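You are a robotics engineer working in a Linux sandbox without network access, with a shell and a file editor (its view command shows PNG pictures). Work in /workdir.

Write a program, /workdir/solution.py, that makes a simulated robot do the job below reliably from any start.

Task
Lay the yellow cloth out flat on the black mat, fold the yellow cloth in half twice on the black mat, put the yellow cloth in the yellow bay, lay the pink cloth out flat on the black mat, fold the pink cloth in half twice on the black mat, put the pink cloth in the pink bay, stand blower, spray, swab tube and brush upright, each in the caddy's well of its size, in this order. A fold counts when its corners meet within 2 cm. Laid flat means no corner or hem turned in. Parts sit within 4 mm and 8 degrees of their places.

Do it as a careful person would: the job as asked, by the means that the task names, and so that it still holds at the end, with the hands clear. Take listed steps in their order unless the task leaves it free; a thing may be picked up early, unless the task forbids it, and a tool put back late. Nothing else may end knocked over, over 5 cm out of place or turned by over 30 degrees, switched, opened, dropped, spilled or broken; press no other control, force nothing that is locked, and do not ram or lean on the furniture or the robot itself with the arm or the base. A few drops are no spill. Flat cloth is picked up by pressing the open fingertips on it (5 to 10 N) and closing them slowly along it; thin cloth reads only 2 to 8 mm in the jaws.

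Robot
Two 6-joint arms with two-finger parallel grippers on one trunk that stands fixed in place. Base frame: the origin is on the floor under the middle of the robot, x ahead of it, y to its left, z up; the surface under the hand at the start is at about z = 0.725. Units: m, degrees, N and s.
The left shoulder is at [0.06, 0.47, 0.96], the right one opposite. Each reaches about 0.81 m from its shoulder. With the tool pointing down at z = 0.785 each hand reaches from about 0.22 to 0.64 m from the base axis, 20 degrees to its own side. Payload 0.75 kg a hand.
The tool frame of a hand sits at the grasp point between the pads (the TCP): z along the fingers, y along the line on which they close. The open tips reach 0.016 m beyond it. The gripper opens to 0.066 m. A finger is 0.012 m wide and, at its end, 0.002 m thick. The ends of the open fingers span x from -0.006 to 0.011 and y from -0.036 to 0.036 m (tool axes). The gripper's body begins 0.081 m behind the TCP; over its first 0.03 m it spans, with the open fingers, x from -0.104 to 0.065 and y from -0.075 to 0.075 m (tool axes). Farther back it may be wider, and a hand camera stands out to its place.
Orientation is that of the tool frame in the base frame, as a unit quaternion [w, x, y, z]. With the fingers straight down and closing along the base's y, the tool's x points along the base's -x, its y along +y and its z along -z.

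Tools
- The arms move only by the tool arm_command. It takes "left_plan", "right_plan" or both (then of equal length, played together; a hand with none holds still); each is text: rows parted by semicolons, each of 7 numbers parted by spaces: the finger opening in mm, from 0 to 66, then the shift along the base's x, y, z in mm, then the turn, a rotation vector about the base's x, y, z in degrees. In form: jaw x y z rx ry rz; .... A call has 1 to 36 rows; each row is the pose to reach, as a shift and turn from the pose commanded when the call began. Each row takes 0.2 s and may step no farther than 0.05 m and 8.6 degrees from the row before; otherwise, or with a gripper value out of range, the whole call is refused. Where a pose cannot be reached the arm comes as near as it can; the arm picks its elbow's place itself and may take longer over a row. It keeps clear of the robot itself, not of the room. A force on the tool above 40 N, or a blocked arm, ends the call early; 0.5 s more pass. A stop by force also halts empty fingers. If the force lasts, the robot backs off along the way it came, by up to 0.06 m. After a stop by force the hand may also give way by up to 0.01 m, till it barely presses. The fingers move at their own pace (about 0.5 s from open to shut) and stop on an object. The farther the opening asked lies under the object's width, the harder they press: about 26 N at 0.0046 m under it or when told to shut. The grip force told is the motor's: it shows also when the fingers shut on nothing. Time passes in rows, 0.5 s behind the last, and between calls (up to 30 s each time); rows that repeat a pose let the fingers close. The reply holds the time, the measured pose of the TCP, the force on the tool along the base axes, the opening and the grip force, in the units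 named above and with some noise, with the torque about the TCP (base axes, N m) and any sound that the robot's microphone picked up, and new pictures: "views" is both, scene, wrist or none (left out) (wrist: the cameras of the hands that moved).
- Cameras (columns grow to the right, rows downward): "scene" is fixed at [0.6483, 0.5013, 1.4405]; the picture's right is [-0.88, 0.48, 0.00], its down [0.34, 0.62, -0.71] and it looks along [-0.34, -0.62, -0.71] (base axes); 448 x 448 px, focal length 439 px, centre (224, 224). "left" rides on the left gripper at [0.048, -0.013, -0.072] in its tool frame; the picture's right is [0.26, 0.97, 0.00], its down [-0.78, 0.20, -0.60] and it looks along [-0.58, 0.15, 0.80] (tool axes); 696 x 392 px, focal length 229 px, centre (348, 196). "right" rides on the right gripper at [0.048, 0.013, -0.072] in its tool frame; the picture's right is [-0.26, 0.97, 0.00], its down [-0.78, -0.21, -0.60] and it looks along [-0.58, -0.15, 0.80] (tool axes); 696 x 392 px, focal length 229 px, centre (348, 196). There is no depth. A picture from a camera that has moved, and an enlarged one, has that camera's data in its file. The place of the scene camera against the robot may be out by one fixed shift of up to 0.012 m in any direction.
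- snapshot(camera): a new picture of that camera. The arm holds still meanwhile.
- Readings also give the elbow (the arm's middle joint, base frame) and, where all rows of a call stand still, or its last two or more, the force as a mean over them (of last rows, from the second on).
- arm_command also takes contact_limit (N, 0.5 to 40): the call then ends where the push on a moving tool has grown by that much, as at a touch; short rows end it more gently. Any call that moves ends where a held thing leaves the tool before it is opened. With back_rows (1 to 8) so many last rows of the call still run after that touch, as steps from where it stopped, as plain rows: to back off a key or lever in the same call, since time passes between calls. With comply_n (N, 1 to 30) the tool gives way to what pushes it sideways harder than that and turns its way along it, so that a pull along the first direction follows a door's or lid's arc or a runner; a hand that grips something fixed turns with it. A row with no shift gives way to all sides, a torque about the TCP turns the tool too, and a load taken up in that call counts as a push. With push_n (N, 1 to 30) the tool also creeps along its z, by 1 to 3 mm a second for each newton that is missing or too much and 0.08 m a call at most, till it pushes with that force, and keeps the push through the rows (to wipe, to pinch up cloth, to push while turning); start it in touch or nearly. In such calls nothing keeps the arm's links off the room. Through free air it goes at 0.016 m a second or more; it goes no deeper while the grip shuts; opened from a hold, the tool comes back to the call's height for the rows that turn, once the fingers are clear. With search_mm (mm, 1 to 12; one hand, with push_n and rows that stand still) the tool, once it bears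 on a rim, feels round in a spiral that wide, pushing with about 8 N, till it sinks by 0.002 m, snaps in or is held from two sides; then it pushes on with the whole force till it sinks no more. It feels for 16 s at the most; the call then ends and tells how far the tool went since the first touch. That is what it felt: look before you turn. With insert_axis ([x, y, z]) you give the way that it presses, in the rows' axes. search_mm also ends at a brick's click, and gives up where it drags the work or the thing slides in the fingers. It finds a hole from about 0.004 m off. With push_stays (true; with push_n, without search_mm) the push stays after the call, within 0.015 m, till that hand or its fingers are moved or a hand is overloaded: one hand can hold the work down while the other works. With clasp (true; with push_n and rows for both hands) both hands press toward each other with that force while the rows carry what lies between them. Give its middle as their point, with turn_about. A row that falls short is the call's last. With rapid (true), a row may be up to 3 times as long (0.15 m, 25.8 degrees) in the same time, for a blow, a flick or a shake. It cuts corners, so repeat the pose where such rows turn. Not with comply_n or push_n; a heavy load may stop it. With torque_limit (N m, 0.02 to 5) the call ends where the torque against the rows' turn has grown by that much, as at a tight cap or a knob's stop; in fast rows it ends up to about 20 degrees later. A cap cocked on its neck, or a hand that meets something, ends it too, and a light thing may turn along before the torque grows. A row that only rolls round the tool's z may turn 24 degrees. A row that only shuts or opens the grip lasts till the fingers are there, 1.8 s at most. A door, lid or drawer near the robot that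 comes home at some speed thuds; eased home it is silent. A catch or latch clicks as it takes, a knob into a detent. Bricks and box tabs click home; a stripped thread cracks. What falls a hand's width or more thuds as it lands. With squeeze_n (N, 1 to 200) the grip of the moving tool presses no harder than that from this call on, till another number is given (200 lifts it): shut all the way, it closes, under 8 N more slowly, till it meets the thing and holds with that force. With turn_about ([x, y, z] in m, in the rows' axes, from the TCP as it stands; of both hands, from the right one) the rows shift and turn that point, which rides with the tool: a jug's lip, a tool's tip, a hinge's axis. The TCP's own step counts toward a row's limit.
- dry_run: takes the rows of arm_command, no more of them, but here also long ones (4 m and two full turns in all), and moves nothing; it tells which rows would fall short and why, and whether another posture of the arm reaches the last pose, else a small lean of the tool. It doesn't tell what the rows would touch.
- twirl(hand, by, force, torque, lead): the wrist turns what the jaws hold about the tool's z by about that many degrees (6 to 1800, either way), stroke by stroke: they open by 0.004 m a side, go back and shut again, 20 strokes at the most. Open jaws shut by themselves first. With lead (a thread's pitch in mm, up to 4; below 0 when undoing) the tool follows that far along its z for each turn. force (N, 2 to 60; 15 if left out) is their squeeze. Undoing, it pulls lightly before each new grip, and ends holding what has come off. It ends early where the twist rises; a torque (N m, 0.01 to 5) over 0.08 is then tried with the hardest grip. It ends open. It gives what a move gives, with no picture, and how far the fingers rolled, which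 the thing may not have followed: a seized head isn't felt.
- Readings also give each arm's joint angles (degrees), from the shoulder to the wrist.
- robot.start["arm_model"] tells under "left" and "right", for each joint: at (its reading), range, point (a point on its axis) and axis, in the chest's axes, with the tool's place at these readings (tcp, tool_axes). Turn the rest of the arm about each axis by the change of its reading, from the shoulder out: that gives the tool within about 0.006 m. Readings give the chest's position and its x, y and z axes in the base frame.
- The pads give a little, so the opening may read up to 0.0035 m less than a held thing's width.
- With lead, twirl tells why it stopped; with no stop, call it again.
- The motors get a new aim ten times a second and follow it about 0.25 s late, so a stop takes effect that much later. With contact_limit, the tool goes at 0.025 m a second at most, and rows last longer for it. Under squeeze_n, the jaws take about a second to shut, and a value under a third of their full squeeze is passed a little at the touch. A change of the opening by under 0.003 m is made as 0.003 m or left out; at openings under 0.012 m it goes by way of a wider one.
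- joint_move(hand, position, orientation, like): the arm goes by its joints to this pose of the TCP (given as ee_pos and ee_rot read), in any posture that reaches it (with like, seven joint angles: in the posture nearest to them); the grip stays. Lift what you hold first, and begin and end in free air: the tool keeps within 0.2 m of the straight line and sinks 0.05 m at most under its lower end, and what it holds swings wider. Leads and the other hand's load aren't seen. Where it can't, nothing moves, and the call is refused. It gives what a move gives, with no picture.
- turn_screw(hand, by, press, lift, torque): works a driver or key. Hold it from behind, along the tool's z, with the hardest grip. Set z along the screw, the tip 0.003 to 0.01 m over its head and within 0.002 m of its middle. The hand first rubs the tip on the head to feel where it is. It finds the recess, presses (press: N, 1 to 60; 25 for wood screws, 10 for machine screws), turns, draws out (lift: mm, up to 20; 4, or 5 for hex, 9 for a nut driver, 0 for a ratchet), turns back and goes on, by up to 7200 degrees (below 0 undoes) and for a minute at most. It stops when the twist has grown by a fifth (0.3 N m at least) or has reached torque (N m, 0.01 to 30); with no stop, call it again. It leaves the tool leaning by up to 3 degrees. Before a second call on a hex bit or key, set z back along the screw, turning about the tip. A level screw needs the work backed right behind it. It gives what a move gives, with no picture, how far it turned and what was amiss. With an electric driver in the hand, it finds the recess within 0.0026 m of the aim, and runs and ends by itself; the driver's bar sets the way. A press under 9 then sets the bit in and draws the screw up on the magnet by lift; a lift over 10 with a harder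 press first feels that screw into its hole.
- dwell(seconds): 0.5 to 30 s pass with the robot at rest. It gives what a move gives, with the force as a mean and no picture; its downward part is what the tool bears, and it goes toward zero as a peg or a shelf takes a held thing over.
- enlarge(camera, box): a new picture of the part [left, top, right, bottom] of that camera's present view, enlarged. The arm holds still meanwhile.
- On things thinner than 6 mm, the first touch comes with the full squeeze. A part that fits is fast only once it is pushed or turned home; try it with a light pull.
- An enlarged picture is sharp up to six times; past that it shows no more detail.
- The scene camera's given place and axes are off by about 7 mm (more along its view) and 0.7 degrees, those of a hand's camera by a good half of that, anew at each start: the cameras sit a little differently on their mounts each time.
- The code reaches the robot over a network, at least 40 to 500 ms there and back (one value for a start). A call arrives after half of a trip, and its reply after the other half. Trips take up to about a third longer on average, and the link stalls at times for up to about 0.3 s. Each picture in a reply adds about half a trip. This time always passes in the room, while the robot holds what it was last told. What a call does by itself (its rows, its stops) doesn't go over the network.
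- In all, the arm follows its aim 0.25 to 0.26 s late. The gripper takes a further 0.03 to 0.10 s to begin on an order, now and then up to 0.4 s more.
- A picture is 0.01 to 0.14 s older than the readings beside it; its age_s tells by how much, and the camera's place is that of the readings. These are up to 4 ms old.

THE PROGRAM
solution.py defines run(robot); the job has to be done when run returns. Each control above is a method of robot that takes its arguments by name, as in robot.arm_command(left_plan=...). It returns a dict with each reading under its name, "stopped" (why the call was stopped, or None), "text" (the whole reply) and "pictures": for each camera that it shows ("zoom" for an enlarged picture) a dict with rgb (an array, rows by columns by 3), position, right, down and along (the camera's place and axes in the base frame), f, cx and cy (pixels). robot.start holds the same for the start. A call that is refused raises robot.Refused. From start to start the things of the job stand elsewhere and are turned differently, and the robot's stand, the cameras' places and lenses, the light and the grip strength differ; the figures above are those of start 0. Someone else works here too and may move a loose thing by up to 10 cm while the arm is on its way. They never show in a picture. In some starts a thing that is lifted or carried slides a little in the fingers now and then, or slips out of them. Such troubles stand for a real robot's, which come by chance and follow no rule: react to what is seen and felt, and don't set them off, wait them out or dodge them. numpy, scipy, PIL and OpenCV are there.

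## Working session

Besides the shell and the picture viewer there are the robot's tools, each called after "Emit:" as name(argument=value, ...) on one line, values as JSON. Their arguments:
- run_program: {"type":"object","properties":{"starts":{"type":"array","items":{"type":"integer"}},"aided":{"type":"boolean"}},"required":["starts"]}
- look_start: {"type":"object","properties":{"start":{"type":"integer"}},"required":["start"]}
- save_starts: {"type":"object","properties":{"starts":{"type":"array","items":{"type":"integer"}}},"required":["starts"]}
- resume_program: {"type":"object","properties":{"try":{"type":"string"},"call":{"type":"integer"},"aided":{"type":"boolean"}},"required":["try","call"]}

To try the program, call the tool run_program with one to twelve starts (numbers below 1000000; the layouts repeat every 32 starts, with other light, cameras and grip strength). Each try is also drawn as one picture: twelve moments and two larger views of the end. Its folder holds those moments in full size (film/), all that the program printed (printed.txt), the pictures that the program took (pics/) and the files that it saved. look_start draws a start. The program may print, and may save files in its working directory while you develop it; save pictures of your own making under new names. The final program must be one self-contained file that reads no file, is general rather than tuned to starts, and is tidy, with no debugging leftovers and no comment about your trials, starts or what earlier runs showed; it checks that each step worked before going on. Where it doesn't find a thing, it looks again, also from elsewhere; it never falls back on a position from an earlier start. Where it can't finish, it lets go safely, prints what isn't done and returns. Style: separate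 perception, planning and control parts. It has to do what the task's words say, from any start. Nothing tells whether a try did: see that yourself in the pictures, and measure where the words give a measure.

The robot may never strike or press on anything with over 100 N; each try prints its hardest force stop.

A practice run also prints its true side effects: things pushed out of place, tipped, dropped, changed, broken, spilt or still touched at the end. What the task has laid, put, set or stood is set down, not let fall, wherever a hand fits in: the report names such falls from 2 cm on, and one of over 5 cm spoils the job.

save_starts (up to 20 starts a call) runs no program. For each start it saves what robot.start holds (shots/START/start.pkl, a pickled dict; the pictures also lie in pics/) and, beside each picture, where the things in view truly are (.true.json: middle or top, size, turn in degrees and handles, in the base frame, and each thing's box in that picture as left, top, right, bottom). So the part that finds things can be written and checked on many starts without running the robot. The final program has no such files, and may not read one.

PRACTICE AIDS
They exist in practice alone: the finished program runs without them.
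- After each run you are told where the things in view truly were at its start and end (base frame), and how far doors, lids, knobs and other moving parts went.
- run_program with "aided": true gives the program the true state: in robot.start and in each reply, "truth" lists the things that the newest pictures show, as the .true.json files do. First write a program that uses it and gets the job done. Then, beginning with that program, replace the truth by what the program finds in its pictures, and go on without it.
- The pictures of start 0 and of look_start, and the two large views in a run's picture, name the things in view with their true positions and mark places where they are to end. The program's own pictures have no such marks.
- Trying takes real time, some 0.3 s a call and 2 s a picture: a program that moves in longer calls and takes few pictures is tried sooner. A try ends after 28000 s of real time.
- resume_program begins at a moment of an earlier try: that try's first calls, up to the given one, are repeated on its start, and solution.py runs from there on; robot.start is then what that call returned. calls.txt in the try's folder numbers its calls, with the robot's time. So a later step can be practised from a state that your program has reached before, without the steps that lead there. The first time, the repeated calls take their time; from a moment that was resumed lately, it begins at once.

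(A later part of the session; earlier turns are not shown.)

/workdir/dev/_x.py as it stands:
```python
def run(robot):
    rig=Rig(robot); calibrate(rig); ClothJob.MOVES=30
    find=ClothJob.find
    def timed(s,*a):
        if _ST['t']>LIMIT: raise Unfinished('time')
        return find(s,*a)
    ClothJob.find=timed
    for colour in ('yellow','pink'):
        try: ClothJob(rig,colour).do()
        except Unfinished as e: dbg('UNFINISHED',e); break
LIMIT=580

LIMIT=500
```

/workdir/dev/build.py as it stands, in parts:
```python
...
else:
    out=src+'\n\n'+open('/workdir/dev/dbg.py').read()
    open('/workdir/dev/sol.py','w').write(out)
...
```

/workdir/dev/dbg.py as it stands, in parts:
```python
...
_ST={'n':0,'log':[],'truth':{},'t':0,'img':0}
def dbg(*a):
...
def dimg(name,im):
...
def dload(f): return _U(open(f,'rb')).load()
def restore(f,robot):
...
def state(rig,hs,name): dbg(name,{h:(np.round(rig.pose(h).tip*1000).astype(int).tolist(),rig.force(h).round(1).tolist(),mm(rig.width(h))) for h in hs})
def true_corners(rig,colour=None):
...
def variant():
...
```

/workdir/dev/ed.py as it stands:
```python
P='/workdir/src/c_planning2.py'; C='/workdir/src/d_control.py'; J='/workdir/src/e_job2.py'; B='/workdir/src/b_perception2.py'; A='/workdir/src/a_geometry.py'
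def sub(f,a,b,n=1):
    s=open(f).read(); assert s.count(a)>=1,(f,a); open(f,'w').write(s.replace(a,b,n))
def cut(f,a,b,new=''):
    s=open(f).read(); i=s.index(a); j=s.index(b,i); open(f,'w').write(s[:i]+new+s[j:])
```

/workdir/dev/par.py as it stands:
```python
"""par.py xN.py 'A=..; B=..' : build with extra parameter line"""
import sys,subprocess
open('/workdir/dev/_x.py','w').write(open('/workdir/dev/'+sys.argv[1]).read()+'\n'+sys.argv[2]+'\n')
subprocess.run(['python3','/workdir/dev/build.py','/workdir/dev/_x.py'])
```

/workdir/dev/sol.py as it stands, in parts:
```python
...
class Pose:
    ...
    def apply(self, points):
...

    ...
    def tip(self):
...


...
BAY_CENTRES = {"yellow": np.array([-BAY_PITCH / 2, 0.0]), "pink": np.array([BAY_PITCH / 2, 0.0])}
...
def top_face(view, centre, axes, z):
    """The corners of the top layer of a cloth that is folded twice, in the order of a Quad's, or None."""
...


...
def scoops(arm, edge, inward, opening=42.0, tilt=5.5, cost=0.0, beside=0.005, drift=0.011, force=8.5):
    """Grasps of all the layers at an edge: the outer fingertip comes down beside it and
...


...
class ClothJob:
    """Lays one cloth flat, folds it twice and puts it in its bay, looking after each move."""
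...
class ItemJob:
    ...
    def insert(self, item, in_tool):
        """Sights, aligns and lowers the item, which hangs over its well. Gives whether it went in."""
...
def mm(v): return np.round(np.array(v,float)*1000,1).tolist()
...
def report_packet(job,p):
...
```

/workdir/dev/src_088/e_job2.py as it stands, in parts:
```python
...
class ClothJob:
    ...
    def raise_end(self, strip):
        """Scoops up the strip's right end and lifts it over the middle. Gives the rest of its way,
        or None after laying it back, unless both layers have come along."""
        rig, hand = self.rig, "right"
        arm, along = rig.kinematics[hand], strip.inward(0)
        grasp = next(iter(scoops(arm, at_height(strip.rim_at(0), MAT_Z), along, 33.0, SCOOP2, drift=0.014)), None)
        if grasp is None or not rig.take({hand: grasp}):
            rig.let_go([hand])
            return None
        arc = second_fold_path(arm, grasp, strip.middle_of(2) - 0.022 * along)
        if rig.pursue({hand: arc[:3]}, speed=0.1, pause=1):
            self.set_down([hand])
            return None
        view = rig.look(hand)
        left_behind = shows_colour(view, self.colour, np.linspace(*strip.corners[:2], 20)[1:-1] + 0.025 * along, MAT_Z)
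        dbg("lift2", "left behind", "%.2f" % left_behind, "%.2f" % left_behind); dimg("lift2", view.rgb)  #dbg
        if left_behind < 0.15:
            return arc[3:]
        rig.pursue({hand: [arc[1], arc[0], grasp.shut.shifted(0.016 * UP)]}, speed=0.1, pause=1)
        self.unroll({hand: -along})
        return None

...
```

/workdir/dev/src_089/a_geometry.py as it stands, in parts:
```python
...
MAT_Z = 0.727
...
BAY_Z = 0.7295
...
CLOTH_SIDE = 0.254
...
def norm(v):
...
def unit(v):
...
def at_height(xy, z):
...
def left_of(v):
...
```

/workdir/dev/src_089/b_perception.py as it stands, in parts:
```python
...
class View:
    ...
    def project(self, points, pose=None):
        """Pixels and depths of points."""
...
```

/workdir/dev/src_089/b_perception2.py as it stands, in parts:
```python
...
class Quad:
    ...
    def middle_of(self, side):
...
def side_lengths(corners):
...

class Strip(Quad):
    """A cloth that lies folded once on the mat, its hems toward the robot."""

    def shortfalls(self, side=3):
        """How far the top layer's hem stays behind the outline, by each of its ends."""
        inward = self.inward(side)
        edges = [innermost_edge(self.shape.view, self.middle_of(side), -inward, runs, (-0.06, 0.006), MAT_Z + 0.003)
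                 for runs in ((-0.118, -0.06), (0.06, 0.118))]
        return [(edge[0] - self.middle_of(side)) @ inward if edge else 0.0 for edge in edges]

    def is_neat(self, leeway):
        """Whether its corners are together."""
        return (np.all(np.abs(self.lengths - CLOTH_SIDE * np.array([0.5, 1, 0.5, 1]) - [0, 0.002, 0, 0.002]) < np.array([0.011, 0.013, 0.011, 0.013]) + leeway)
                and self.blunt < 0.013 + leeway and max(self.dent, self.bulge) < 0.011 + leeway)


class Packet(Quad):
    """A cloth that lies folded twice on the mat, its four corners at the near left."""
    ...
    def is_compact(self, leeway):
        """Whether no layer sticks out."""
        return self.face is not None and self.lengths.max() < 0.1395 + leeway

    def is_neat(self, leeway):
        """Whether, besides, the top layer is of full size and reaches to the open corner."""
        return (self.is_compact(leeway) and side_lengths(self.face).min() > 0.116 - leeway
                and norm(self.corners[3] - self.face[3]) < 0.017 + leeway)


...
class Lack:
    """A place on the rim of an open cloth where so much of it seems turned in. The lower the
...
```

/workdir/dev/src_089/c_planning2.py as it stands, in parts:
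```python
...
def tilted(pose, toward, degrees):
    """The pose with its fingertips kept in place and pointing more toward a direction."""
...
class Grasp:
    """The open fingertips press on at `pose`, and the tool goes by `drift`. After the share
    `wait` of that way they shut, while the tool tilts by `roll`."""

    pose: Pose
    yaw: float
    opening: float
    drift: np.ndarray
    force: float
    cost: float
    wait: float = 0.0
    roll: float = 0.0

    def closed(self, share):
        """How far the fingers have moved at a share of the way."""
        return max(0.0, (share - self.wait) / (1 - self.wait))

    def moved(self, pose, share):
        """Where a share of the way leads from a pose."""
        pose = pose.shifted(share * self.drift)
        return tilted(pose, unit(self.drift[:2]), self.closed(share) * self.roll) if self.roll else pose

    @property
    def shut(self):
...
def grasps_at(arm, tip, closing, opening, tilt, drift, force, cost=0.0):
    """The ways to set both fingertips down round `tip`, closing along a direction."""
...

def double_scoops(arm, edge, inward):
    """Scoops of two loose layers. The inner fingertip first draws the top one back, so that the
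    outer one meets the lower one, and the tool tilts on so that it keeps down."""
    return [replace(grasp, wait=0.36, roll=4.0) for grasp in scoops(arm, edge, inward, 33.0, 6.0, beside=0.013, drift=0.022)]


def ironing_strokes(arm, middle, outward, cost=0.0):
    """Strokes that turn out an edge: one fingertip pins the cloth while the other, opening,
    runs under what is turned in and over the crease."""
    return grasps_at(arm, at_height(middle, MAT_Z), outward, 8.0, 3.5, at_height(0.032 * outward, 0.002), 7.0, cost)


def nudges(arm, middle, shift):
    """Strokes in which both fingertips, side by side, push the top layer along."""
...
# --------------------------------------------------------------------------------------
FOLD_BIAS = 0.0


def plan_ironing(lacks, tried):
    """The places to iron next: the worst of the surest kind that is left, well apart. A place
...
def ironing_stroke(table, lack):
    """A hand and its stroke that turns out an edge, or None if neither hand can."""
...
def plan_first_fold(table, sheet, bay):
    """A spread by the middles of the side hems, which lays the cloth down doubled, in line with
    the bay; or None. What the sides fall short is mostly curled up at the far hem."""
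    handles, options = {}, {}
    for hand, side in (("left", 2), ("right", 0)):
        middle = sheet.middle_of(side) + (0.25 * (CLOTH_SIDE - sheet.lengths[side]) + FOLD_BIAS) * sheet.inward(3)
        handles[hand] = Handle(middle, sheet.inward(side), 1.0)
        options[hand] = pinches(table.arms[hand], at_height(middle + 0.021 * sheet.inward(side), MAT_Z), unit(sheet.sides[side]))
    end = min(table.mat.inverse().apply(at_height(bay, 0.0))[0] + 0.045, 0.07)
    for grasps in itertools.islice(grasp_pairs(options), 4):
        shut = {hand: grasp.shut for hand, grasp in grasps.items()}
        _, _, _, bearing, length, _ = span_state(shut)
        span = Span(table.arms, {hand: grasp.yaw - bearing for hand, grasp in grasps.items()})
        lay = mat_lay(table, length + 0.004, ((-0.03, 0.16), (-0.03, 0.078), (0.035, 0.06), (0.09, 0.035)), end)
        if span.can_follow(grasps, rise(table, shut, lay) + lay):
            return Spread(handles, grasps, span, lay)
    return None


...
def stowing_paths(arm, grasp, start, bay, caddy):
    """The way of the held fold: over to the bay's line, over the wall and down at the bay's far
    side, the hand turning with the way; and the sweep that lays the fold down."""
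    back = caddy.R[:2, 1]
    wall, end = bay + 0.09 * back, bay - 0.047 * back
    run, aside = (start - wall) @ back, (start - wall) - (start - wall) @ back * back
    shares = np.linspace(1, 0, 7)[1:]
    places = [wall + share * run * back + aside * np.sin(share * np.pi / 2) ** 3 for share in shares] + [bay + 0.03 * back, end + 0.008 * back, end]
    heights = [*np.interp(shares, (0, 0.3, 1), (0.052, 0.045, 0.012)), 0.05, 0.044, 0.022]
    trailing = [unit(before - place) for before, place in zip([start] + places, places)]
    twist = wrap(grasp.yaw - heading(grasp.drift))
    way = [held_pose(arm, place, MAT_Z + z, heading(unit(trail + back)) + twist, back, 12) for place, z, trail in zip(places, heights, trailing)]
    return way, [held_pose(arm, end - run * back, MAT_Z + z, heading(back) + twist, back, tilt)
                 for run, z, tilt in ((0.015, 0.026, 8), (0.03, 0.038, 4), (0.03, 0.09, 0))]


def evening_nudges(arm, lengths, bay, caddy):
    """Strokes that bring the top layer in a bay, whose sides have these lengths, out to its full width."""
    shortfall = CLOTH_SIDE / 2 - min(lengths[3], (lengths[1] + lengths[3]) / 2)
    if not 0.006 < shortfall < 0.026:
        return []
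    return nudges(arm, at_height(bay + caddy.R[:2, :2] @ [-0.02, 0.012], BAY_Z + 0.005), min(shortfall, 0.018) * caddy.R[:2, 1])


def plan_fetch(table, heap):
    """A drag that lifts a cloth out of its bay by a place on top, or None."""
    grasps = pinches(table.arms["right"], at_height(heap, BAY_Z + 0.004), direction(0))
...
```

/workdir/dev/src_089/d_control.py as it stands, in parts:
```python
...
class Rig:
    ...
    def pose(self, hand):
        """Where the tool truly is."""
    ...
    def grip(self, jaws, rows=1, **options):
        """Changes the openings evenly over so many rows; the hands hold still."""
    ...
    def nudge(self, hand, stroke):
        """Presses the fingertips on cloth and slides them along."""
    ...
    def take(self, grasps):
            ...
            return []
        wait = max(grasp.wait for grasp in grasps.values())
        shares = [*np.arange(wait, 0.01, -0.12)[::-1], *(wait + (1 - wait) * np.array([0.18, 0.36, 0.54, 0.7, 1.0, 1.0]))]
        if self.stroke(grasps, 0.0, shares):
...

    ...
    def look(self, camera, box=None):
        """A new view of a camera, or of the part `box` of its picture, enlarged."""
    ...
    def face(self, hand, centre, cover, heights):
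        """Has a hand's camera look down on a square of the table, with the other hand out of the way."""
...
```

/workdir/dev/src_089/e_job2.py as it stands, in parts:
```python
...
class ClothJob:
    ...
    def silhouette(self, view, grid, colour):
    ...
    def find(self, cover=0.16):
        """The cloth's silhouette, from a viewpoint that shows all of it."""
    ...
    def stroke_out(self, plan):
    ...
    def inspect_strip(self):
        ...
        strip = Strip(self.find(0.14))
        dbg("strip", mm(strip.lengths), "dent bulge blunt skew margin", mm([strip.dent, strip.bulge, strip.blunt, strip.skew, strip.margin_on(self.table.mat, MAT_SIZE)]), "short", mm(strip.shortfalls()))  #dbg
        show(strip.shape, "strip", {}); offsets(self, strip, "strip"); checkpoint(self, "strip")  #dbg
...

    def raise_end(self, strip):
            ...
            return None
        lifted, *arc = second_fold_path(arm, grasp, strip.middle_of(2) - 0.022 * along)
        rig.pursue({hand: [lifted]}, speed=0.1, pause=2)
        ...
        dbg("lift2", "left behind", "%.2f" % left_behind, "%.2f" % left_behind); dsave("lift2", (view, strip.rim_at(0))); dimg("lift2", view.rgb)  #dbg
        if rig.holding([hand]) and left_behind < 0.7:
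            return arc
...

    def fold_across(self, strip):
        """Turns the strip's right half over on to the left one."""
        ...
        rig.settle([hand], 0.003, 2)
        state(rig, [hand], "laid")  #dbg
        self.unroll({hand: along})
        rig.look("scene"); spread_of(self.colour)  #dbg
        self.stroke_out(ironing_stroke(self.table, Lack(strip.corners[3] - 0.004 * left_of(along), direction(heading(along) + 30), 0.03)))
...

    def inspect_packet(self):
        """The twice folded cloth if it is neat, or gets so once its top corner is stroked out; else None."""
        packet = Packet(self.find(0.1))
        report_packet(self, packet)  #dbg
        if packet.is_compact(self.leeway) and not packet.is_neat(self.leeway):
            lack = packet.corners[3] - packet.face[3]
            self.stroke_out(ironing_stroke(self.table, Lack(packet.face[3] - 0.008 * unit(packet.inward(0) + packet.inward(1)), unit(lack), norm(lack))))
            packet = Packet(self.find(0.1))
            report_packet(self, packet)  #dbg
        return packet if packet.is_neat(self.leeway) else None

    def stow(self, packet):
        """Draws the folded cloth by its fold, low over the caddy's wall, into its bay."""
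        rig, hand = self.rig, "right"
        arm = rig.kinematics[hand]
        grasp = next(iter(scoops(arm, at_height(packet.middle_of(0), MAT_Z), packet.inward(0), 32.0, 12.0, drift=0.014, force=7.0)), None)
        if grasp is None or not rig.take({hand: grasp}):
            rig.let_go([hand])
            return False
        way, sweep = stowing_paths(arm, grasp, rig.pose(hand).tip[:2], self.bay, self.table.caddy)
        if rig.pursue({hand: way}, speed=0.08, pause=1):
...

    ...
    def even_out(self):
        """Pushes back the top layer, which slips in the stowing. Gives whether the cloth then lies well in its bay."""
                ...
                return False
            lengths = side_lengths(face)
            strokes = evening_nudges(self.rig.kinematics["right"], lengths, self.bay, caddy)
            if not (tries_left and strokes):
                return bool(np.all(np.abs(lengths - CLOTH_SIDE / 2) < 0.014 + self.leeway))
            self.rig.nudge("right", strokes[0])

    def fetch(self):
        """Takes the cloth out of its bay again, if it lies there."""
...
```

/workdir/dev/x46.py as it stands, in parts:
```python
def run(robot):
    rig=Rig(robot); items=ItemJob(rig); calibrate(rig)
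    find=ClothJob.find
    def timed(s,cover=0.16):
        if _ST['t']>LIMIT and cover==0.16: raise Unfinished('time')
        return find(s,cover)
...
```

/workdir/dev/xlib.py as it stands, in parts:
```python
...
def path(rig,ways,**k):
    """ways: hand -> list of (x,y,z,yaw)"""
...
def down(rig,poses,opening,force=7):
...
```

```bash
cd /workdir; python3 - <<'EOF'
exec(open('dev/ed.py').read())
sub(P,'''`wait` of that way they shut, while the tool tilts by `roll`."""''','''`wait` of that way they shut. `rolls` tell how far the tool has tilted by then and by the end."""''')
sub(P,'    roll: float = 0.0\n','    rolls: tuple = ()\n')
sub(P,'''        return tilted(pose, unit(self.drift[:2]), self.closed(share) * self.roll) if self.roll else pose
''','''        if not self.rolls:
            return pose
        return tilted(pose, unit(self.drift[:2]), np.interp(share, (0.75 * self.wait, self.wait, 1.0), (0.0, *self.rolls)))
''')
cut(P,'def double_scoops','def ironing_strokes','''def double_scoops(arm, edge, inward):
    """Scoops of two loose layers. The inner fingertip first draws the top one back. Then the
    tool tilts, so that the outer one comes down and meets the lower one."""
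    grasps = grasps_at(arm, edge + at_height(0.001 * inward, 0.003), inward, 36.0, 0.0, at_height(0.025 * inward, -0.003), 8.0)
    return [replace(grasp, wait=0.45, rolls=(6.5, 10.0)) for grasp in grasps]


''')
sub(C,'shares = [*np.arange(wait, 0.01, -0.12)[::-1], *(wait + (1 - wait) * np.array([0.18, 0.36, 0.54, 0.7, 1.0, 1.0]))]',
 'shares = [*wait * np.array([0.25, 0.5, 0.75, 1.0, 1.0] if wait else []), *wait + (1 - wait) * np.array([0.18, 0.36, 0.54, 0.7, 1.0, 1.0])]')
sub(J,'left_behind < 0.7','left_behind < 0.15')
sub(J,'''        state(rig, [hand], "laid")  #dbg
        rig.grip({hand: 22.0})
''','''        state(rig, [hand], "laid"); trace(self, "laid")  #dbg
        rig.grip({hand: 22.0})
        trace(self, "opened")  #dbg
''')
sub(J,'''        way, sweep = stowing_paths(''','''        trace(self, "scooped")  #dbg
        way, sweep = stowing_paths(''')
open('dev/dbg.py','a').write('''def trace(job,name):
    if not _ST.get('trace'): return
    rig=job.rig; c=rig.pose('right').tip; sc=rig.look('scene')
    px=sc.project(np.array([at_height(c[:2]+[x,y],z) for x in (-.08,.08) for y in (-.04,.14) for z in (0.727,0.78)]))[0]
    v=rig.look('scene',[*px.min(0),*px.max(0)])
    dimg('tr_'+name,cv2.resize(np.clip(v.rgb*1.4,0,255).astype(np.uint8),(400,300),interpolation=cv2.INTER_AREA))
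    tc=true_corners(rig,job.colour); tc=tc[np.argsort(tc[:,2])]; dbg('TRACE',name,np.round(1000*(tc-[*c[:2],MAT_Z])).astype(int).tolist())
''')
EOF
cat > dev/x47.py <<'EOF'
def run(robot):
    base=BASES[variant()]
    job=restore('/workdir/runs/%s/ck/%sstrip.pkl'%base,robot); rig=job.rig; _ST['cloth']=job.colour; _ST['trace']=True
    v,g,_=dload('/workdir/runs/%s/d/%s_see.pkl'%base); strip=Strip(job.silhouette(v,g,job.colour))
    job.leeway=0.003
    packet=job.fold_across(strip)
    if packet and job.stow(packet): job.even_out()
    print(''.join(l[:170].rstrip()+'\n' for l in open('dbg.txt') if any(k in l for k in ('REL','TRACE','STOP','lift2','shut','pressed','bay face','] packet'))))
BASES={1403:('089_start1403','138'),1406:('089_start1406','128'),1402:('089_start1402','185'),1401:('089_start1401','249')}
EOF
python3 dev/build.py dev/x47.py
```

```text
(no output)
```

Emit:
resume_program(try="089_start1403", call=138, aided=true)

```text
start 1403: the program ran to its end; ended at 342 s after 83 calls; force stops 0; side effects: none; picture: runs/090_start1403/film.png
truly, at the start (base frame, m): yellow cloth middle [0.483, 0.14, 0.74], its own corners [[0.381, 0.099, 0.726], [0.451, 0.147, 0.726], [0.557, 0.076, 0.727], [0.478, 0.23, 0.727]], 29% lying open; black mat top [0.45, -0.1, 0.727], turned -90.0 degrees; yellow bay top [0.396, -0.37, 0.729], turned -90.0 degrees; pink cloth middle [0.42, 0.264, 0.741], its own corners [[0.429, 0.337, 0.726], [0.504, 0.282, 0.726], [0.403, 0.32, 0.729], [0.329, 0.294, 0.726]], 27% lying open; pink bay top [0.564, -0.37, 0.729], turned -90.0 degrees; air blower middle [0.349, -0.538, 0.777], turned -106.0 degrees; screen spray middle [0.615, -0.543, 0.777], turned -96.0 degrees; swab tube middle [0.438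, -0.6, 0.764], turned 103.0 degrees; dusting brush middle [0.531, -0.583, 0.769], turned -92.0 degrees; cleaning caddy middle [0.48, -0.395, 0.739], turned -90.0 degrees
truly, at the end (base frame, m): yellow cloth middle [0.384, -0.362, 0.734], its own corners [[0.329, -0.301, 0.735], [0.321, -0.302, 0.73], [0.326, -0.298, 0.73], [0.325, -0.305, 0.746]], 25% lying open; yellow bay top [0.396, -0.37, 0.729], turned -90.0 degrees; pink cloth middle [0.42, 0.264, 0.741], its own corners [[0.429, 0.337, 0.726], [0.504, 0.282, 0.726], [0.403, 0.32, 0.729], [0.329, 0.294, 0.726]], 27% lying open; pink bay top [0.564, -0.37, 0.729], turned -90.0 degrees; air blower middle [0.349, -0.538, 0.777], turned -106.0 degrees; screen spray middle [0.615, -0.543, 0.777], turned -96.0 degrees; swab tube middle [0.438, -0.6, 0.764], turned 103.0 degrees; dusting brush middle [0.531, -0.583, 0.769], turned -92.0 degrees; cleaning caddy middle [0.48, -0.395, 0.739], turned -90.0 degrees; array drive middle [0.365, 0.473, 0.783], turned -90.0 degrees; array drive middle [0.365, 0.501, 0.783], turned -90.0 degrees; array drive middle [0.365, 0.529, 0.783], turned -90.0 degrees; array drive middle [0.365, 0.557, 0.783], turned -90.0 degrees; drive rack middle [0.365, 0.515, 0.74], turned -90.0 degrees; memory module middle [0.484, 0.459, 0.748], turned -90.0 degrees; controller card middle [0.518, 0.538, 0.76], turned -90.0 degrees
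[145 240s] pressed {'right': ([390, -210, 730], [-0.5, 0.4, 7.6], 35.6)}
[146 243s] shut {'right': ([392, -181, 730], [-1.0, -4.0, 11.8], 6.6)}
[148 245s] lift2 left behind 0.00 0.00
[160 261s] pressed {'right': ([395, -5, 731], [-0.4, 0.0, 7.5], 8.0)}
[163 265s] REL [[4, 6, 0], [15, 7, 4], [17, -4, 18]] max 25 [0.403, -0.012, 0.732] 0.749
[170 274s] pressed {'right': ([359, 6, 732], [-0.9, -2.4, 5.8], 7.6)}
[174 280s] REL [[-4, -4, 1], [9, -1, 4], [5, -15, 16]] max 22 [0.397, -0.008, 0.732] 0.746
[174 280s] packet [132.3, 129.6, 139.4, 129.8] face ([132.5, 117.5, 124.4, 113.5], [-9.8, 17.3]) NEAT
[183 292s] pressed {'right': ([395, -60, 732], [-0.9, -0.7, 6.8], 31.2)}
[184 293s] shut {'right': ([403, -48, 730], [-2.0, -3.9, 7.2], 3.4)}
[186 293s] TRACE scooped [[-68, 109, 1], [-71, 106, 2], [-56, 105, 5], [-60, 89, 17]]
[191 302s] TRACE laid [[-74, 111, 3], [-70, 117, 3], [-64, 100, 9], [-63, 84, 21]]
[194 303s] TRACE opened [[-75, 111, 3], [-71, 117, 3], [-65, 102, 9], [-66, 87, 22]]
[197 307s] bay face [105.0, 112.5, 116.6, 107.0]
[197 307s] REL [[4, 6, 0], [10, -10, 6], [10, -24, 19]] max 36 [0.386, -0.372, 0.734] 0.752
[205 319s] pressed {'right': ([368, -362, 733], [1.1, -0.2, 5.9], 29.4)}
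[209 325s] bay face [129.3, 120.7, 126.4, 118.3]
[209 325s] REL [[5, 4, 0], [9, -2, 7], [6, -6, 18]] max 21 [0.385, -0.364, 0.734] 0.749
[217 336s] pressed {'right': ([367, -362, 733], [0.8, -0.1, 5.0], 29.6)}
[221 342s] bay face [130.5, 113.8, 127.4, 123.6]
[221 342s] REL [[5, 4, 0], [8, 1, 5], [4, -3, 16]] max 17 [0.384, -0.362, 0.734] 0.749
```

```bash
cd /workdir; python3 - <<'EOF'
exec(open('dev/ed.py').read())
# perception
cut(B,'    def shortfalls(self','    def is_neat(self, leeway):\n        """Whether its corners')
sub(B,'''class Strip(Quad):''','''def shortfall_of(face):
    """How much the top face of a cloth that is folded twice lacks of its width, by the open corner."""
    return float(CLOTH_SIDE / 2 - side_lengths(face) @ [0.0, 0.25, 0.0, 0.75])


def is_whole(face, leeway):
    """Whether that face is a full quarter of the cloth."""
    return abs(shortfall_of(face)) < 0.009 + leeway and bool(np.all(np.abs(side_lengths(face)[::2] - CLOTH_SIDE / 2) < 0.013 + leeway))


class Strip(Quad):''')
sub(B,'''        return (self.is_compact(leeway) and side_lengths(self.face).min() > 0.116 - leeway
                and norm(self.corners[3] - self.face[3]) < 0.017 + leeway)''',
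'''        return self.is_compact(leeway) and is_whole(self.face, leeway) and norm(self.corners[3] - self.face[3]) < 0.018 + leeway''')
sub(B,'self.lengths.max() < 0.1395 + leeway','self.lengths.max() < 0.141 + leeway')
# planning
sub(P,'FOLD_BIAS = 0.0\n\n\n','')
sub(P,'(0.25 * (CLOTH_SIDE - sheet.lengths[side]) + FOLD_BIAS) * sheet.inward(3)','0.25 * (CLOTH_SIDE - sheet.lengths[side]) * sheet.inward(3)')
cut(P,'def evening_nudges','def plan_fetch','''def evening_nudges(arm, face, z, across):
    """Strokes that bring the top layer of a cloth that is folded twice out to its full width, if it lacks some."""
    shortfall = shortfall_of(face)
    if not 0.0045 < shortfall < 0.026:
        return []
    middle = face.mean(axis=0) + 0.012 * across + 0.02 * left_of(across)
    return nudges(arm, at_height(middle, z), min(shortfall + 0.003, 0.02) * across)


''')
sub(P,'''    wall, end = bay + 0.09 * back, bay - 0.047 * back
''','''    bay = bay - 0.08 * ((start - bay) @ left_of(back)) * left_of(back)
    wall, end = bay + 0.09 * back, bay - 0.051 * back
''')
sub(P,'((0.015, 0.026, 8), (0.03, 0.038, 4), (0.03, 0.09, 0))','((0.012, 0.027, 8), (0.028, 0.039, 4), (0.028, 0.09, 0))')
sub(P,'''the hand turning with the way; and the sweep that lays the fold down."""''','''the hand turning with the way; and the sweep that lays the fold down. The way goes a
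    little beyond that line, since the cloth trails inside the bend."""''')
# job
sub(J,', "short", mm(strip.shortfalls())','')
sub(J,'strip.middle_of(2) - 0.022 * along)','strip.middle_of(2) - 0.017 * along - 0.002 * left_of(along))')
cut(J,'    def inspect_packet','    def stow(','''    def inspect_packet(self):
        """The twice folded cloth if it is neat, or gets so once its top layer is stroked out; else None."""
        for tries_left in (2, 1, 0):
            packet = Packet(self.find(0.1))
            report_packet(self, packet)  #dbg
            if packet.is_neat(self.leeway):
                return packet
            if not (tries_left and packet.is_compact(self.leeway)):
                return None
            strokes = evening_nudges(self.rig.kinematics["right"], packet.face, MAT_Z + 0.005, packet.inward(0))
            if strokes:
                self.rig.nudge("right", strokes[0])
            else:
                lack, inward = packet.corners[3] - packet.face[3], unit(packet.inward(0) + packet.inward(1))
                self.stroke_out(ironing_stroke(self.table, Lack(packet.face[3] - 0.008 * inward, unit(lack), norm(lack))))

''')
cut(J,'            lengths = side_lengths(face)\n','            self.rig.nudge("right", strokes[0])\n\n    def fetch','''            strokes = evening_nudges(self.rig.kinematics["right"], face, BAY_Z + 0.005, caddy.R[:2, 1])
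            if not (tries_left and strokes):
                return is_whole(face, self.leeway)
''')
sub(J,'; trace(self, "laid")','');sub(J,'        trace(self, "opened")  #dbg\n','');sub(J,'        trace(self, "scooped")  #dbg\n','')
EOF
cat src/e_job3.py; cat src/c_planning3.py
```

```text
# --------------------------------------------------------------------------------------
# The job: the cleaning tools
# --------------------------------------------------------------------------------------
class ItemJob:
    """Stands the tools in their wells with the right hand, going by that hand's camera."""

    HAND = "right"
    SPOTS = [(-0.13, -0.17), (0.03, -0.17), (0.19, -0.14)]
    FARTHER_SPOTS = [(-0.05, -0.26), (0.12, -0.26), (0.2, 0.02), (0.08, 0.03), (-0.1, 0.03), (-0.1, 0.22), (0.1, 0.22)]

    def __init__(self, rig):
        self.rig, self.arm = rig, rig.kinematics[self.HAND]
        self.standing, self.seated, self.well = {}, [], None

    @property
    def loose(self):
        return [item for item in ITEMS if item not in self.seated]

    def others(self, item):
        return {other: pose for other, pose in self.standing.items() if other is not item}

    def survey(self, wanted):
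        """Looks for all the items that are not yet in their wells. Gives whether the wanted one
        and its well were found."""
        rig, caddy = self.rig, self.rig.calibration.place("caddy")
        items, wells = {}, []
        for count, spot in enumerate(self.SPOTS + self.FARTHER_SPOTS):
            if count >= len(self.SPOTS) and len(items) == len(self.loose) and wells:
                break
            rig.face(self.HAND, caddy.apply([*spot, 0.0])[:2], 0.1, (0.3, 0.34))
            view = rig.look(self.HAND)
            dsave("items", (view, dict(_ST["truth"])))  #dbg
            for item in self.loose:
                pose, match = ItemFinder(view, item).standing()
                merit = match - norm(pose.p[:2] - view.pose.p[:2]) if match > 0.6 else -1.0
                if merit > items.get(item, (-1.0,))[0]:
                    items[item] = (merit, pose)
            well, clearness = find_well(view, wanted, caddy.apply([wanted.well_x, WELL_ROW, 0.0]), 0.12)
            wells += [(clearness, well)] * (clearness > 0.42)
        self.standing.update({item: pose for item, (_, pose) in items.items()})
        self.well = max(wells, key=lambda entry: entry[0])[1] if wells else None
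        dbg("survey", count, {i.name: (round(m, 2), item_error(rig, i, p)) for i, (m, p) in items.items()}, [(round(c, 2), mm(w - caddy.apply([wanted.well_x, WELL_ROW, 0.0])[:2])) for c, w in wells])  #dbg
        return wanted in items and bool(wells)

    def close_view(self, item, *poses):
        """An enlarged view that shows the item at these poses."""
        points = np.concatenate([pose.apply(item.circles(8)).reshape(-1, 3) for pose in poses])
        return self.rig.look_at(self.HAND, np.concatenate([points + shift for shift in 0.008 * np.concatenate([np.eye(3), -np.eye(3)])]))

    def reach_for(self, item):
        """Brings the open fingers round the item, looking on the way whether all still stands
        where it stood. Gives the holds for taking it up and setting it down, or None."""
        rig, hand = self.rig, self.HAND
        holds = plan_holds(self.arm, item, self.standing[item].p, self.well, self.others(item))
        if holds is None:
            raise Unfinished(f"the {item.name} is out of reach")
        dbg("holds", item.name, [(round(h.yaw), h.lean, round(h.opening)) for h in holds])  #dbg
        hover = holds[0].at(self.standing[item].p).shifted(0.075 * UP)
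        if rig.travel({hand: hover}, over=ITEM_TOP + 0.025, jaws={hand: holds[0].opening}, pause=2):
            return None
        view = rig.look(hand)
        pose, match = ItemFinder(view, item).standing_near(self.standing[item].p, 0.012)
        seen = {other: ItemFinder(view, other).standing() for other in self.loose if other is not item}
        dimg("hover", outlined(view, item, pose)); dsave("hover", (view, self.standing[item], dict(_ST["truth"])))  #dbg
        dbg("hover", round(match, 2), mm(pose.p - self.standing[item].p), {i.name: (round(f, 2), p and item_error(rig, i, p)) for i, (p, f) in seen.items()})  #dbg
        if match < 0.6 or any(sure > 0.75 and (other not in self.standing or norm(place.p - self.standing[other].p) > 0.015)
                               for other, (place, sure) in seen.items()):
            return None
        self.standing[item] = pose
        rig.follow({hand: holds[0].at(pose.p).shifted(0.075 * UP)}, pause=1)
        rig.settle([hand], 0.002, 2)
        if rig.follow({hand: holds[0].at(pose.p)}, speed=0.08, pause=1):
            return None
        rig.settle([hand], 0.0015, 3)
        return holds

    def take(self, item, hold):
        """Shuts the fingers on the item. Gives its pose in the tool's frame, or None."""
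        rig, hand = self.rig, self.HAND
        for _ in range(2):
            view = self.close_view(item, self.standing[item])
            pose, match = ItemFinder(view, item).standing_near(self.standing[item].p, 0.006)
            off = hold.at(pose.p).p - rig.pose(hand).p
            dimg("round", outlined(view, item, pose)); dsave("round", (view, self.standing[item], dict(_ST["truth"])))  #dbg
            dbg("round", round(match, 2), mm(off), item_error(rig, item, pose))  #dbg
            if match < 0.5 or norm(off) > 0.012:
                return None
            self.standing[item] = pose
            if norm(off[:2]) < 0.0025:
                break
            rig.follow({hand: hold.at(pose.p)}, pause=1)
            rig.settle([hand], 0.0015, 2)
        in_tool = rig.pose(hand).inverse() @ pose
        rig.grip({hand: 2000 * item.radii.max() + 4}, rows=2)
        rig.grip({hand: 0.0}, squeeze_n=item.squeeze)
        rig.grip({hand: 0.0}, rows=2)
        state(rig, [hand], "shut")  #dbg
        in_tool.p[1] -= in_tool.apply(item.grip_height * UP)[1]
        return in_tool if self.holds(item) else None

    def holds(self, item):
        return abs(self.rig.width(self.HAND) - 2 * item.radii.max() + 0.002) < 0.007

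    def sight(self, item, in_tool):
        """Looks past the held item at its well. Gives the item's pose in the tool's frame, or None."""
        tool = self.rig.pose(self.HAND)
        view = self.close_view(item, tool @ in_tool, upright(self.well, CADDY_TOP - 0.01))
        pose, match = ItemFinder(view, item).held_near(tool @ in_tool, tool)
        well, clearness = find_well(view, item, self.well, 0.012, view.free(2) & ~Figure(view, item, pose).mask(view.rgb.shape, margin=2))
        dimg("over", outlined(view, item, pose, well)); dsave("over", (view, tool @ in_tool, self.well, dict(_ST["truth"])))  #dbg
        dbg("over", "match %.2f clear %.2f" % (match, clearness), "slid", mm(pose.p - (tool @ in_tool).p), "tilt", np.round(57.3 * pose.R[:2, 2], 1), "well", mm(well - self.well), "off", mm(pose.p - at_height(well, CADDY_TOP)), item_truth(item))  #dbg
        if match < 0.42:
            return None
        self.well = well if clearness > 0.13 else self.well
        return tool.inverse() @ pose

    def pose_for(self, in_tool, foot):
        """The tool's pose that has the held item stand at a place, set upright if it leans much."""
        held = self.rig.pose(self.HAND) @ in_tool
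        lean = np.cross(held.R[:, 2], UP)
        return Pose(foot, turn(lean * (norm(lean) > np.radians(4))) @ held.R) @ in_tool.inverse()

    def home_in(self, in_tool):
        """Brings the item's foot just over the well's rim. Each try comes the same way, so that
        the joints' friction holds the hand back alike and can be trimmed away."""
        rig, hand = self.rig, self.HAND
        goal = self.pose_for(in_tool, at_height(self.well, CADDY_TOP + 0.005))
        for _ in range(5):
            rig.follow({hand: [run_up(self.arm, goal), goal]}, speed=0.04, pause=2)
            miss = (goal @ in_tool).p - (rig.pose(hand) @ in_tool).p
            dbg("home", mm(miss), np.round(57.3 * rig.miss(hand)[3:], 1))  #dbg
            if norm(miss[:2]) < 0.0008 and abs(miss[2]) < 0.003:
                break
            rig.trim[hand][:3] += 0.85 * miss

    def lower(self, in_tool):
        """Lowers the aligned item into its well. Gives whether it went in."""
        rig, hand = self.rig, self.HAND
        foot = (rig.pose(hand) @ in_tool).p[2]
        depth = min(foot - WELL_FLOOR, rig.pose(hand).tip[2] - CADDY_TOP - 0.003)
        entry = foot - CADDY_TOP + 0.008
        for step, slack in ((entry, 0.004), (depth - entry, 0.008)):
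            stop = rig.shift({hand: -step * UP}, speed=0.03, pause=2)
            dbg("lower", mm(step), "miss", mm(rig.miss(hand)[:3]), rig.force(hand).round(1), mm(rig.width(hand)))  #dbg
            if stop or rig.miss(hand)[2] < -slack:
                return False
        return True

    def insert(self, item, in_tool):
        """Sights, aligns and lowers the item, which hangs over its well. Gives whether it went in."""
        rig, hand = self.rig, self.HAND
        for attempt in range(4):
            if attempt:
                aside = at_height(0.012 * direction(120 * attempt), 0.0)
                rig.shift({hand: (SIGHTING_HEIGHT - (rig.aim[hand] @ in_tool).p[2]) * UP}, speed=0.05)
                rig.shift({hand: at_height(self.well - (rig.aim[hand] @ in_tool).p[:2], 0.0) + aside}, speed=0.05, pause=2)
            if not self.holds(item):
                return False
            seen = self.sight(item, in_tool)
            if seen:
                in_tool = seen
                self.home_in(in_tool)
                dbg("homed", item_truth(item))  #dbg
                if self.lower(in_tool) and self.holds(item):
                    return True
        return False

    def release(self, opening):
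        rig, hand = self.rig, self.HAND
        rig.grip({hand: min(1000 * rig.width(hand), FULL_OPEN)})
        rig.grip({hand: max(opening, rig.jaw[hand])}, rows=3)
        rig.follow({hand: within_reach(self.arm, rig.aim[hand].shifted(0.075 * UP))}, speed=0.08, pause=1)

    def put_back(self, item, hold, path):
        """Takes the item back the way it came and sets it down where it stood."""
        rig, hand = self.rig, self.HAND
        dbg("PUT BACK")  #dbg
        if self.holds(item):
            rig.shift({hand: max(0.0, path[-1].p[2] - rig.aim[hand].p[2]) * UP}, speed=0.05)
            rig.follow({hand: path[::-1]}, speed=0.12)
            rig.follow({hand: hold.at(self.standing[item].p)}, speed=0.05, pause=1, contact_limit=12)
        self.release(hold.opening)

    def is_seated(self, item):
        """Whether the item stands on the floor of its well."""
        top = item.above(CADDY_TOP - WELL_FLOOR)
        for attempt in range(2):
            if attempt:
                self.rig.face(self.HAND, self.well, 0.05, (0.24, 0.28))
            view = self.close_view(item, upright(self.well, WELL_FLOOR))
            (pose, match), (_, on_rim) = (ItemFinder(view, top).standing_near(self.well, 0.004, z) for z in (WELL_FLOOR, CADDY_TOP))
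            dimg("seated", outlined(view, top, pose)); dsave("seated", (view, self.well, dict(_ST["truth"])))  #dbg
            dbg("seated", round(match, 2), round(on_rim, 2), mm(pose.p[:2] - self.well), item_truth(item))  #dbg
            if match > max(0.55, on_rim):
                return True
        return False

    def stand(self, item):
        rig, hand = self.rig, self.HAND
        for _ in range(6):
            holds = self.survey(item) and self.reach_for(item)
            in_tool = holds and self.take(item, holds[0])
            path = in_tool and carrying_path(self.arm, *holds, self.standing[item].p, at_height(self.well, 0.0), self.others(item))
            if not path:
                dbg("NOT TAKEN")  #dbg
                self.release(holds[0].opening if holds else 0.0)
                continue
            rig.follow({hand: path[:1]}, speed=0.08)
            stop = rig.follow({hand: path[1:]}, speed=0.12, pause=2)
            state(rig, [hand], "carried %s at %.3f" % (stop, path[0].p[2] - item.grip_height))  #dbg
            if stop or not self.insert(item, in_tool):
                self.put_back(item, holds[0], path)
                continue
            self.release(holds[1].opening)
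            if self.is_seated(item):
                self.seated.append(item)
                self.standing[item] = upright(self.well, WELL_FLOOR)
                return
        raise Unfinished(f"the {item.name} could not be stood in its well")


# --------------------------------------------------------------------------------------
# Planning: the cleaning tools
# --------------------------------------------------------------------------------------
ITEM_TOP = TABLE_Z + max(item.heights[-1] for item in ITEMS)
SIGHTING_HEIGHT = CADDY_TOP + 0.028


def hand_surface(opening):
    """Points on the fingers, the underside of the gripper's body and its camera (tool frame)."""
    sections = np.array([(z, *xs, ys[1]) for z, xs, ys in FINGER_SECTIONS])[::-1]
    points = []
    for z in np.arange(TIP_REACH, -0.081, -0.012):
        low, high, thick = (np.interp(z, sections[:, 0], sections[:, k]) for k in (1, 2, 3))
        points += [(x, side * (opening / 2000 + y), z) for x in np.linspace(low, high, 4) for y in (0, thick) for side in (-1, 1)]
    points += itertools.product(np.linspace(-0.104, 0.065, 10), np.linspace(-0.075, 0.075, 9), (-0.081, -0.11))
    points += itertools.product((0.035, 0.055, 0.075), (-0.012, 0.013, 0.038), (-0.06, -0.075))
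    return np.array(points)


def clearance(points, obstacles):
    """How far points keep from the items that stand about, 25 mm at the most."""
    return min([0.025] + [item.distance(pose, points) for item, pose in obstacles.items()])


@dataclass
class Hold:
    """How the hand meets an upright item: the camera's heading, the fingers' lean that way, and their opening."""

    item: Item
    yaw: float
    lean: float
    opening: float

    def at(self, foot):
        """The tool's pose when the item's foot is there."""
        return Pose(foot + (self.item.grip_height + 0.004 * np.sin(np.radians(self.lean))) * UP, tool_axes(self.yaw, self.lean))


def rate_hold(arm, hold, foot, rise, obstacles):
    """The cost of coming down on a place from so much higher, or None where it cannot be done."""
    poses = [hold.at(foot + height * UP) for height in np.linspace(0, rise, 4)]
    if not all(arm.reaches(pose) for pose in poses):
        return None
    surface = hand_surface(hold.opening)
    gap = clearance([pose.apply(surface) for pose in poses], obstacles)
    twist = abs(wrap(hold.yaw - radial(arm, foot)))
    straight_wrist = max(0.0, 35 - np.degrees(arm.inverse(poses[0])[0][4]))
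    cost = (hold.lean / 30) ** 2 + (twist / 120) ** 2 + 6 * (max(0.0, 0.018 - gap) / 0.015) ** 2 + (straight_wrist / 15) ** 2
    return cost if gap > 0.003 else None


def best_hold(arm, item, foot, rise, obstacles, leans, openings):
    """The handiest way to hold the item at a place and its cost, or None."""
    best = None
    for lean, twist, opening in itertools.product(leans, sorted(range(-120, 121, 15), key=abs), openings):
        hold = Hold(item, radial(arm, foot) + twist, lean, opening)
        if best is None or (lean / 30) ** 2 + (twist / 120) ** 2 < best[1]:
            cost = rate_hold(arm, hold, foot, rise, obstacles)
            cost = None if cost is None else cost + 0.4 * (opening < openings[0])
            best = (hold, cost) if cost is not None and (best is None or cost < best[1]) else best
    return best


def plan_holds(arm, item, foot, well, obstacles):
    """Holds of the same lean for taking the item up and for setting it in its well, or None."""
    width, found = 2000 * item.radii.max(), []
    for lean in range(0, 46, 5):
        pick = best_hold(arm, item, foot, 0.075, obstacles, [lean], [min(width + 24, FULL_OPEN), width + 14])
        place = pick and best_hold(arm, item, at_height(well, WELL_FLOOR), 0.075, obstacles, [lean], [width + 10])
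        if place:
            found.append((pick[1] + place[1], pick[0], place[0]))
        if found and min(entry[0] for entry in found) < 2 * ((lean + 5) / 30) ** 2:
            break
    return min(found, key=lambda entry: entry[0])[1:] if found else None


def carrying_path(arm, pick, place, start, end, obstacles):
    """Tool poses that take the item from one foot place to over another, as low as is clear."""
    item, turning = pick.item, wrap(place.yaw - radial(arm, end)) - wrap(pick.yaw - radial(arm, start))
    surface, body = hand_surface(2000 * item.radii.max()), item.circles(8)
    lowest, found = CADDY_TOP + 0.02, []
    vias = [(start + end) / 2, np.array([start[0], end[1] - 0.045, 0.0]), np.array([end[0], start[1], 0.0]),
            np.array([start[0], end[1] + 0.06, 0.0]), (start + end) / 2 + [0.0, 0.1, 0.0]]
    for height, via in itertools.product((lowest, lowest + 0.03, ITEM_TOP + 0.018), vias):
        feet = [at_height(foot, height) for foot in [start] + between(start, via, 8) + between(via, end, 8)]
        yaws = [radial(arm, foot) + wrap(pick.yaw - radial(arm, start)) + share * turning
                for foot, share in zip(feet, np.linspace(0, 1, len(feet)))]
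        poses = [Hold(item, yaw, pick.lean, 0.0).at(foot) for foot, yaw in zip(feet, yaws)]
        if can_follow(arm, poses):
            gap = clearance(np.concatenate([np.concatenate([pose.apply(surface), (body + foot).reshape(-1, 3)])
                                            for pose, foot in zip(poses[1:-1], feet[1:-1])]), obstacles)
            found.append((gap, poses + [place.at(at_height(end, SIGHTING_HEIGHT))]))
            if gap > 0.012:
                break
    return max(found, key=lambda entry: entry[0])[1] if found else None


def run_up(arm, pose):
    """A pose a little over another, from which every joint moves the way it does in going on down."""
    above = arm.inverse(pose.shifted(0.012 * UP))[0]
    return arm.forward(above + np.sign(above - arm.inverse(pose)[0] + 1e-9) * np.radians([0.5, 0.5, 1.0, 1.0, 1.0, 1.0]))
```

```bash
cd /workdir; python3 - <<'EOF'
s=open('dev/x46.py').read()
s=s.replace("    find=ClothJob.find\n","    find=ClothJob.find\n    if variant()%2: globals()['stowed_face']=lambda view,colour,bay,caddy: top_face(view,bay,caddy.R[:2,:2].T,BAY_Z+0.0065)\n")
open('dev/x46.py','w').write(s)
EOF
python3 dev/build.py lib; cat > dev/t59.py <<'EOF'
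import sys,glob; sys.path.insert(0,'/workdir/dev')
from sol import *
import sol; sol.dbg=lambda *a:None
for f in sorted(glob.glob('/workdir/runs/0[89][90]*/ck/*packet.pkl')):
    job,n,T=dload(f); v,grid,_=dload(f.split('/ck/')[0]+'/d/%03d_see.pkl'%n); p=Packet(job.silhouette(v,grid,job.colour)); arm=job.table.arms['right']
    if p.face is None: continue
    g=scoops(arm, at_height(p.middle_of(0), MAT_Z), p.inward(0), 32.0, 12.0, drift=0.014, force=7.0)[0]
    far=job.table.caddy.apply(at_height(BAY_CENTRES['pink'],0))[:2]
    way,sw=stowing_paths(arm,g,g.shut.tip[:2]+[0.06,0],far,job.table.caddy)
    nd=evening_nudges(arm,p.face,MAT_Z+.005,p.inward(0))
    print(f[14:],p.is_neat(0),p.is_compact(0),mm(shortfall_of(p.face)),nd and (mm(nd[0].pose.tip[:2]-p.centre),mm(nd[0].drift)),mm(way[-1].tip[:2]-far))
EOF
python3 dev/t59.py; python3 dev/par.py x46.py 'LIMIT=740'
```

```text
089_start1400/ck/187packet.pkl False True 7.9 ([-20.0, 8.9], [0.6, 10.9, 0.0]) [8.5, -51.0]
089_start1400/ck/200packet.pkl True True -2.4 [] [8.8, -51.0]
089_start1403/ck/222packet.pkl False False -36.8 [] [8.5, -51.0]
089_start1404/ck/176packet.pkl True True -2.9 [] [8.8, -51.0]
089_start1405/ck/269packet.pkl True True 7.3 ([-20.6, 8.8], [0.3, 10.3, 0.0]) [9.8, -50.9]
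089_start1405/ck/279packet.pkl True True 1.3 [] [10.0, -50.9]
089_start1406/ck/163packet.pkl False False -43.5 [] [10.1, -51.0]
089_start1407/ck/205packet.pkl True True -1.0 [] [8.5, -51.0]
089_start1408/ck/220packet.pkl False True 8.6 ([-18.9, 4.9], [-0.0, 11.6, 0.0]) [8.9, -51.0]
089_start1408/ck/229packet.pkl False True 7.1 ([-19.0, 5.7], [0.1, 10.1, 0.0]) [9.2, -51.0]
089_start1409/ck/225packet.pkl False True 10.0 ([-19.5, 5.3], [-0.5, 13.0, 0.0]) [8.4, -51.0]
089_start1409/ck/234packet.pkl False True 10.4 ([-19.8, 6.7], [0.2, 13.4, 0.0]) [8.7, -51.0]
089_start1411/ck/183packet.pkl False True 3.2 [] [8.0, -51.1]
089_start1411/ck/193packet.pkl True True 2.8 [] [8.0, -51.1]
090_start1403/ck/174packet.pkl False True 12.5 ([-17.9, 5.8], [1.0, 15.5, 0.0]) [8.1, -51.0]
```

```bash
cd /workdir; python3 - <<'EOF'
exec(open('dev/ed.py').read())
cut(J,'''            if packet.is_neat(self.leeway):
                return packet
''','''            if strokes:
                self.rig.nudge("right", strokes[0])
            else:''','''            if not packet.is_compact(self.leeway):
                return None
            strokes = evening_nudges(self.rig.kinematics["right"], packet.face, MAT_Z + 0.005, packet.inward(0))
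            if packet.is_neat(self.leeway) and not (strokes and tries_left == 2):
                return packet
            if not tries_left:
                return None
''')
EOF
sed -n '/def inspect_packet/,/def stow/p' src/e_job2.py; python3 dev/par.py x46.py 'LIMIT=760'; python3 -c "import ast;ast.parse(open('solution.py').read())"; cp -r src dev/src_091
```

```text
    def inspect_packet(self):
        """The twice folded cloth if it is neat, or gets so once its top layer is stroked out; else None."""
        for tries_left in (2, 1, 0):
            packet = Packet(self.find(0.1))
            report_packet(self, packet)  #dbg
            if not packet.is_compact(self.leeway):
                return None
            strokes = evening_nudges(self.rig.kinematics["right"], packet.face, MAT_Z + 0.005, packet.inward(0))
            if packet.is_neat(self.leeway) and not (strokes and tries_left == 2):
                return packet
            if not tries_left:
                return None
            if strokes:
                self.rig.nudge("right", strokes[0])
            else:
                lack, inward = packet.corners[3] - packet.face[3], unit(packet.inward(0) + packet.inward(1))
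                self.stroke_out(ironing_stroke(self.table, Lack(packet.face[3] - 0.008 * inward, unit(lack), norm(lack))))

    def stow(self, packet):
```

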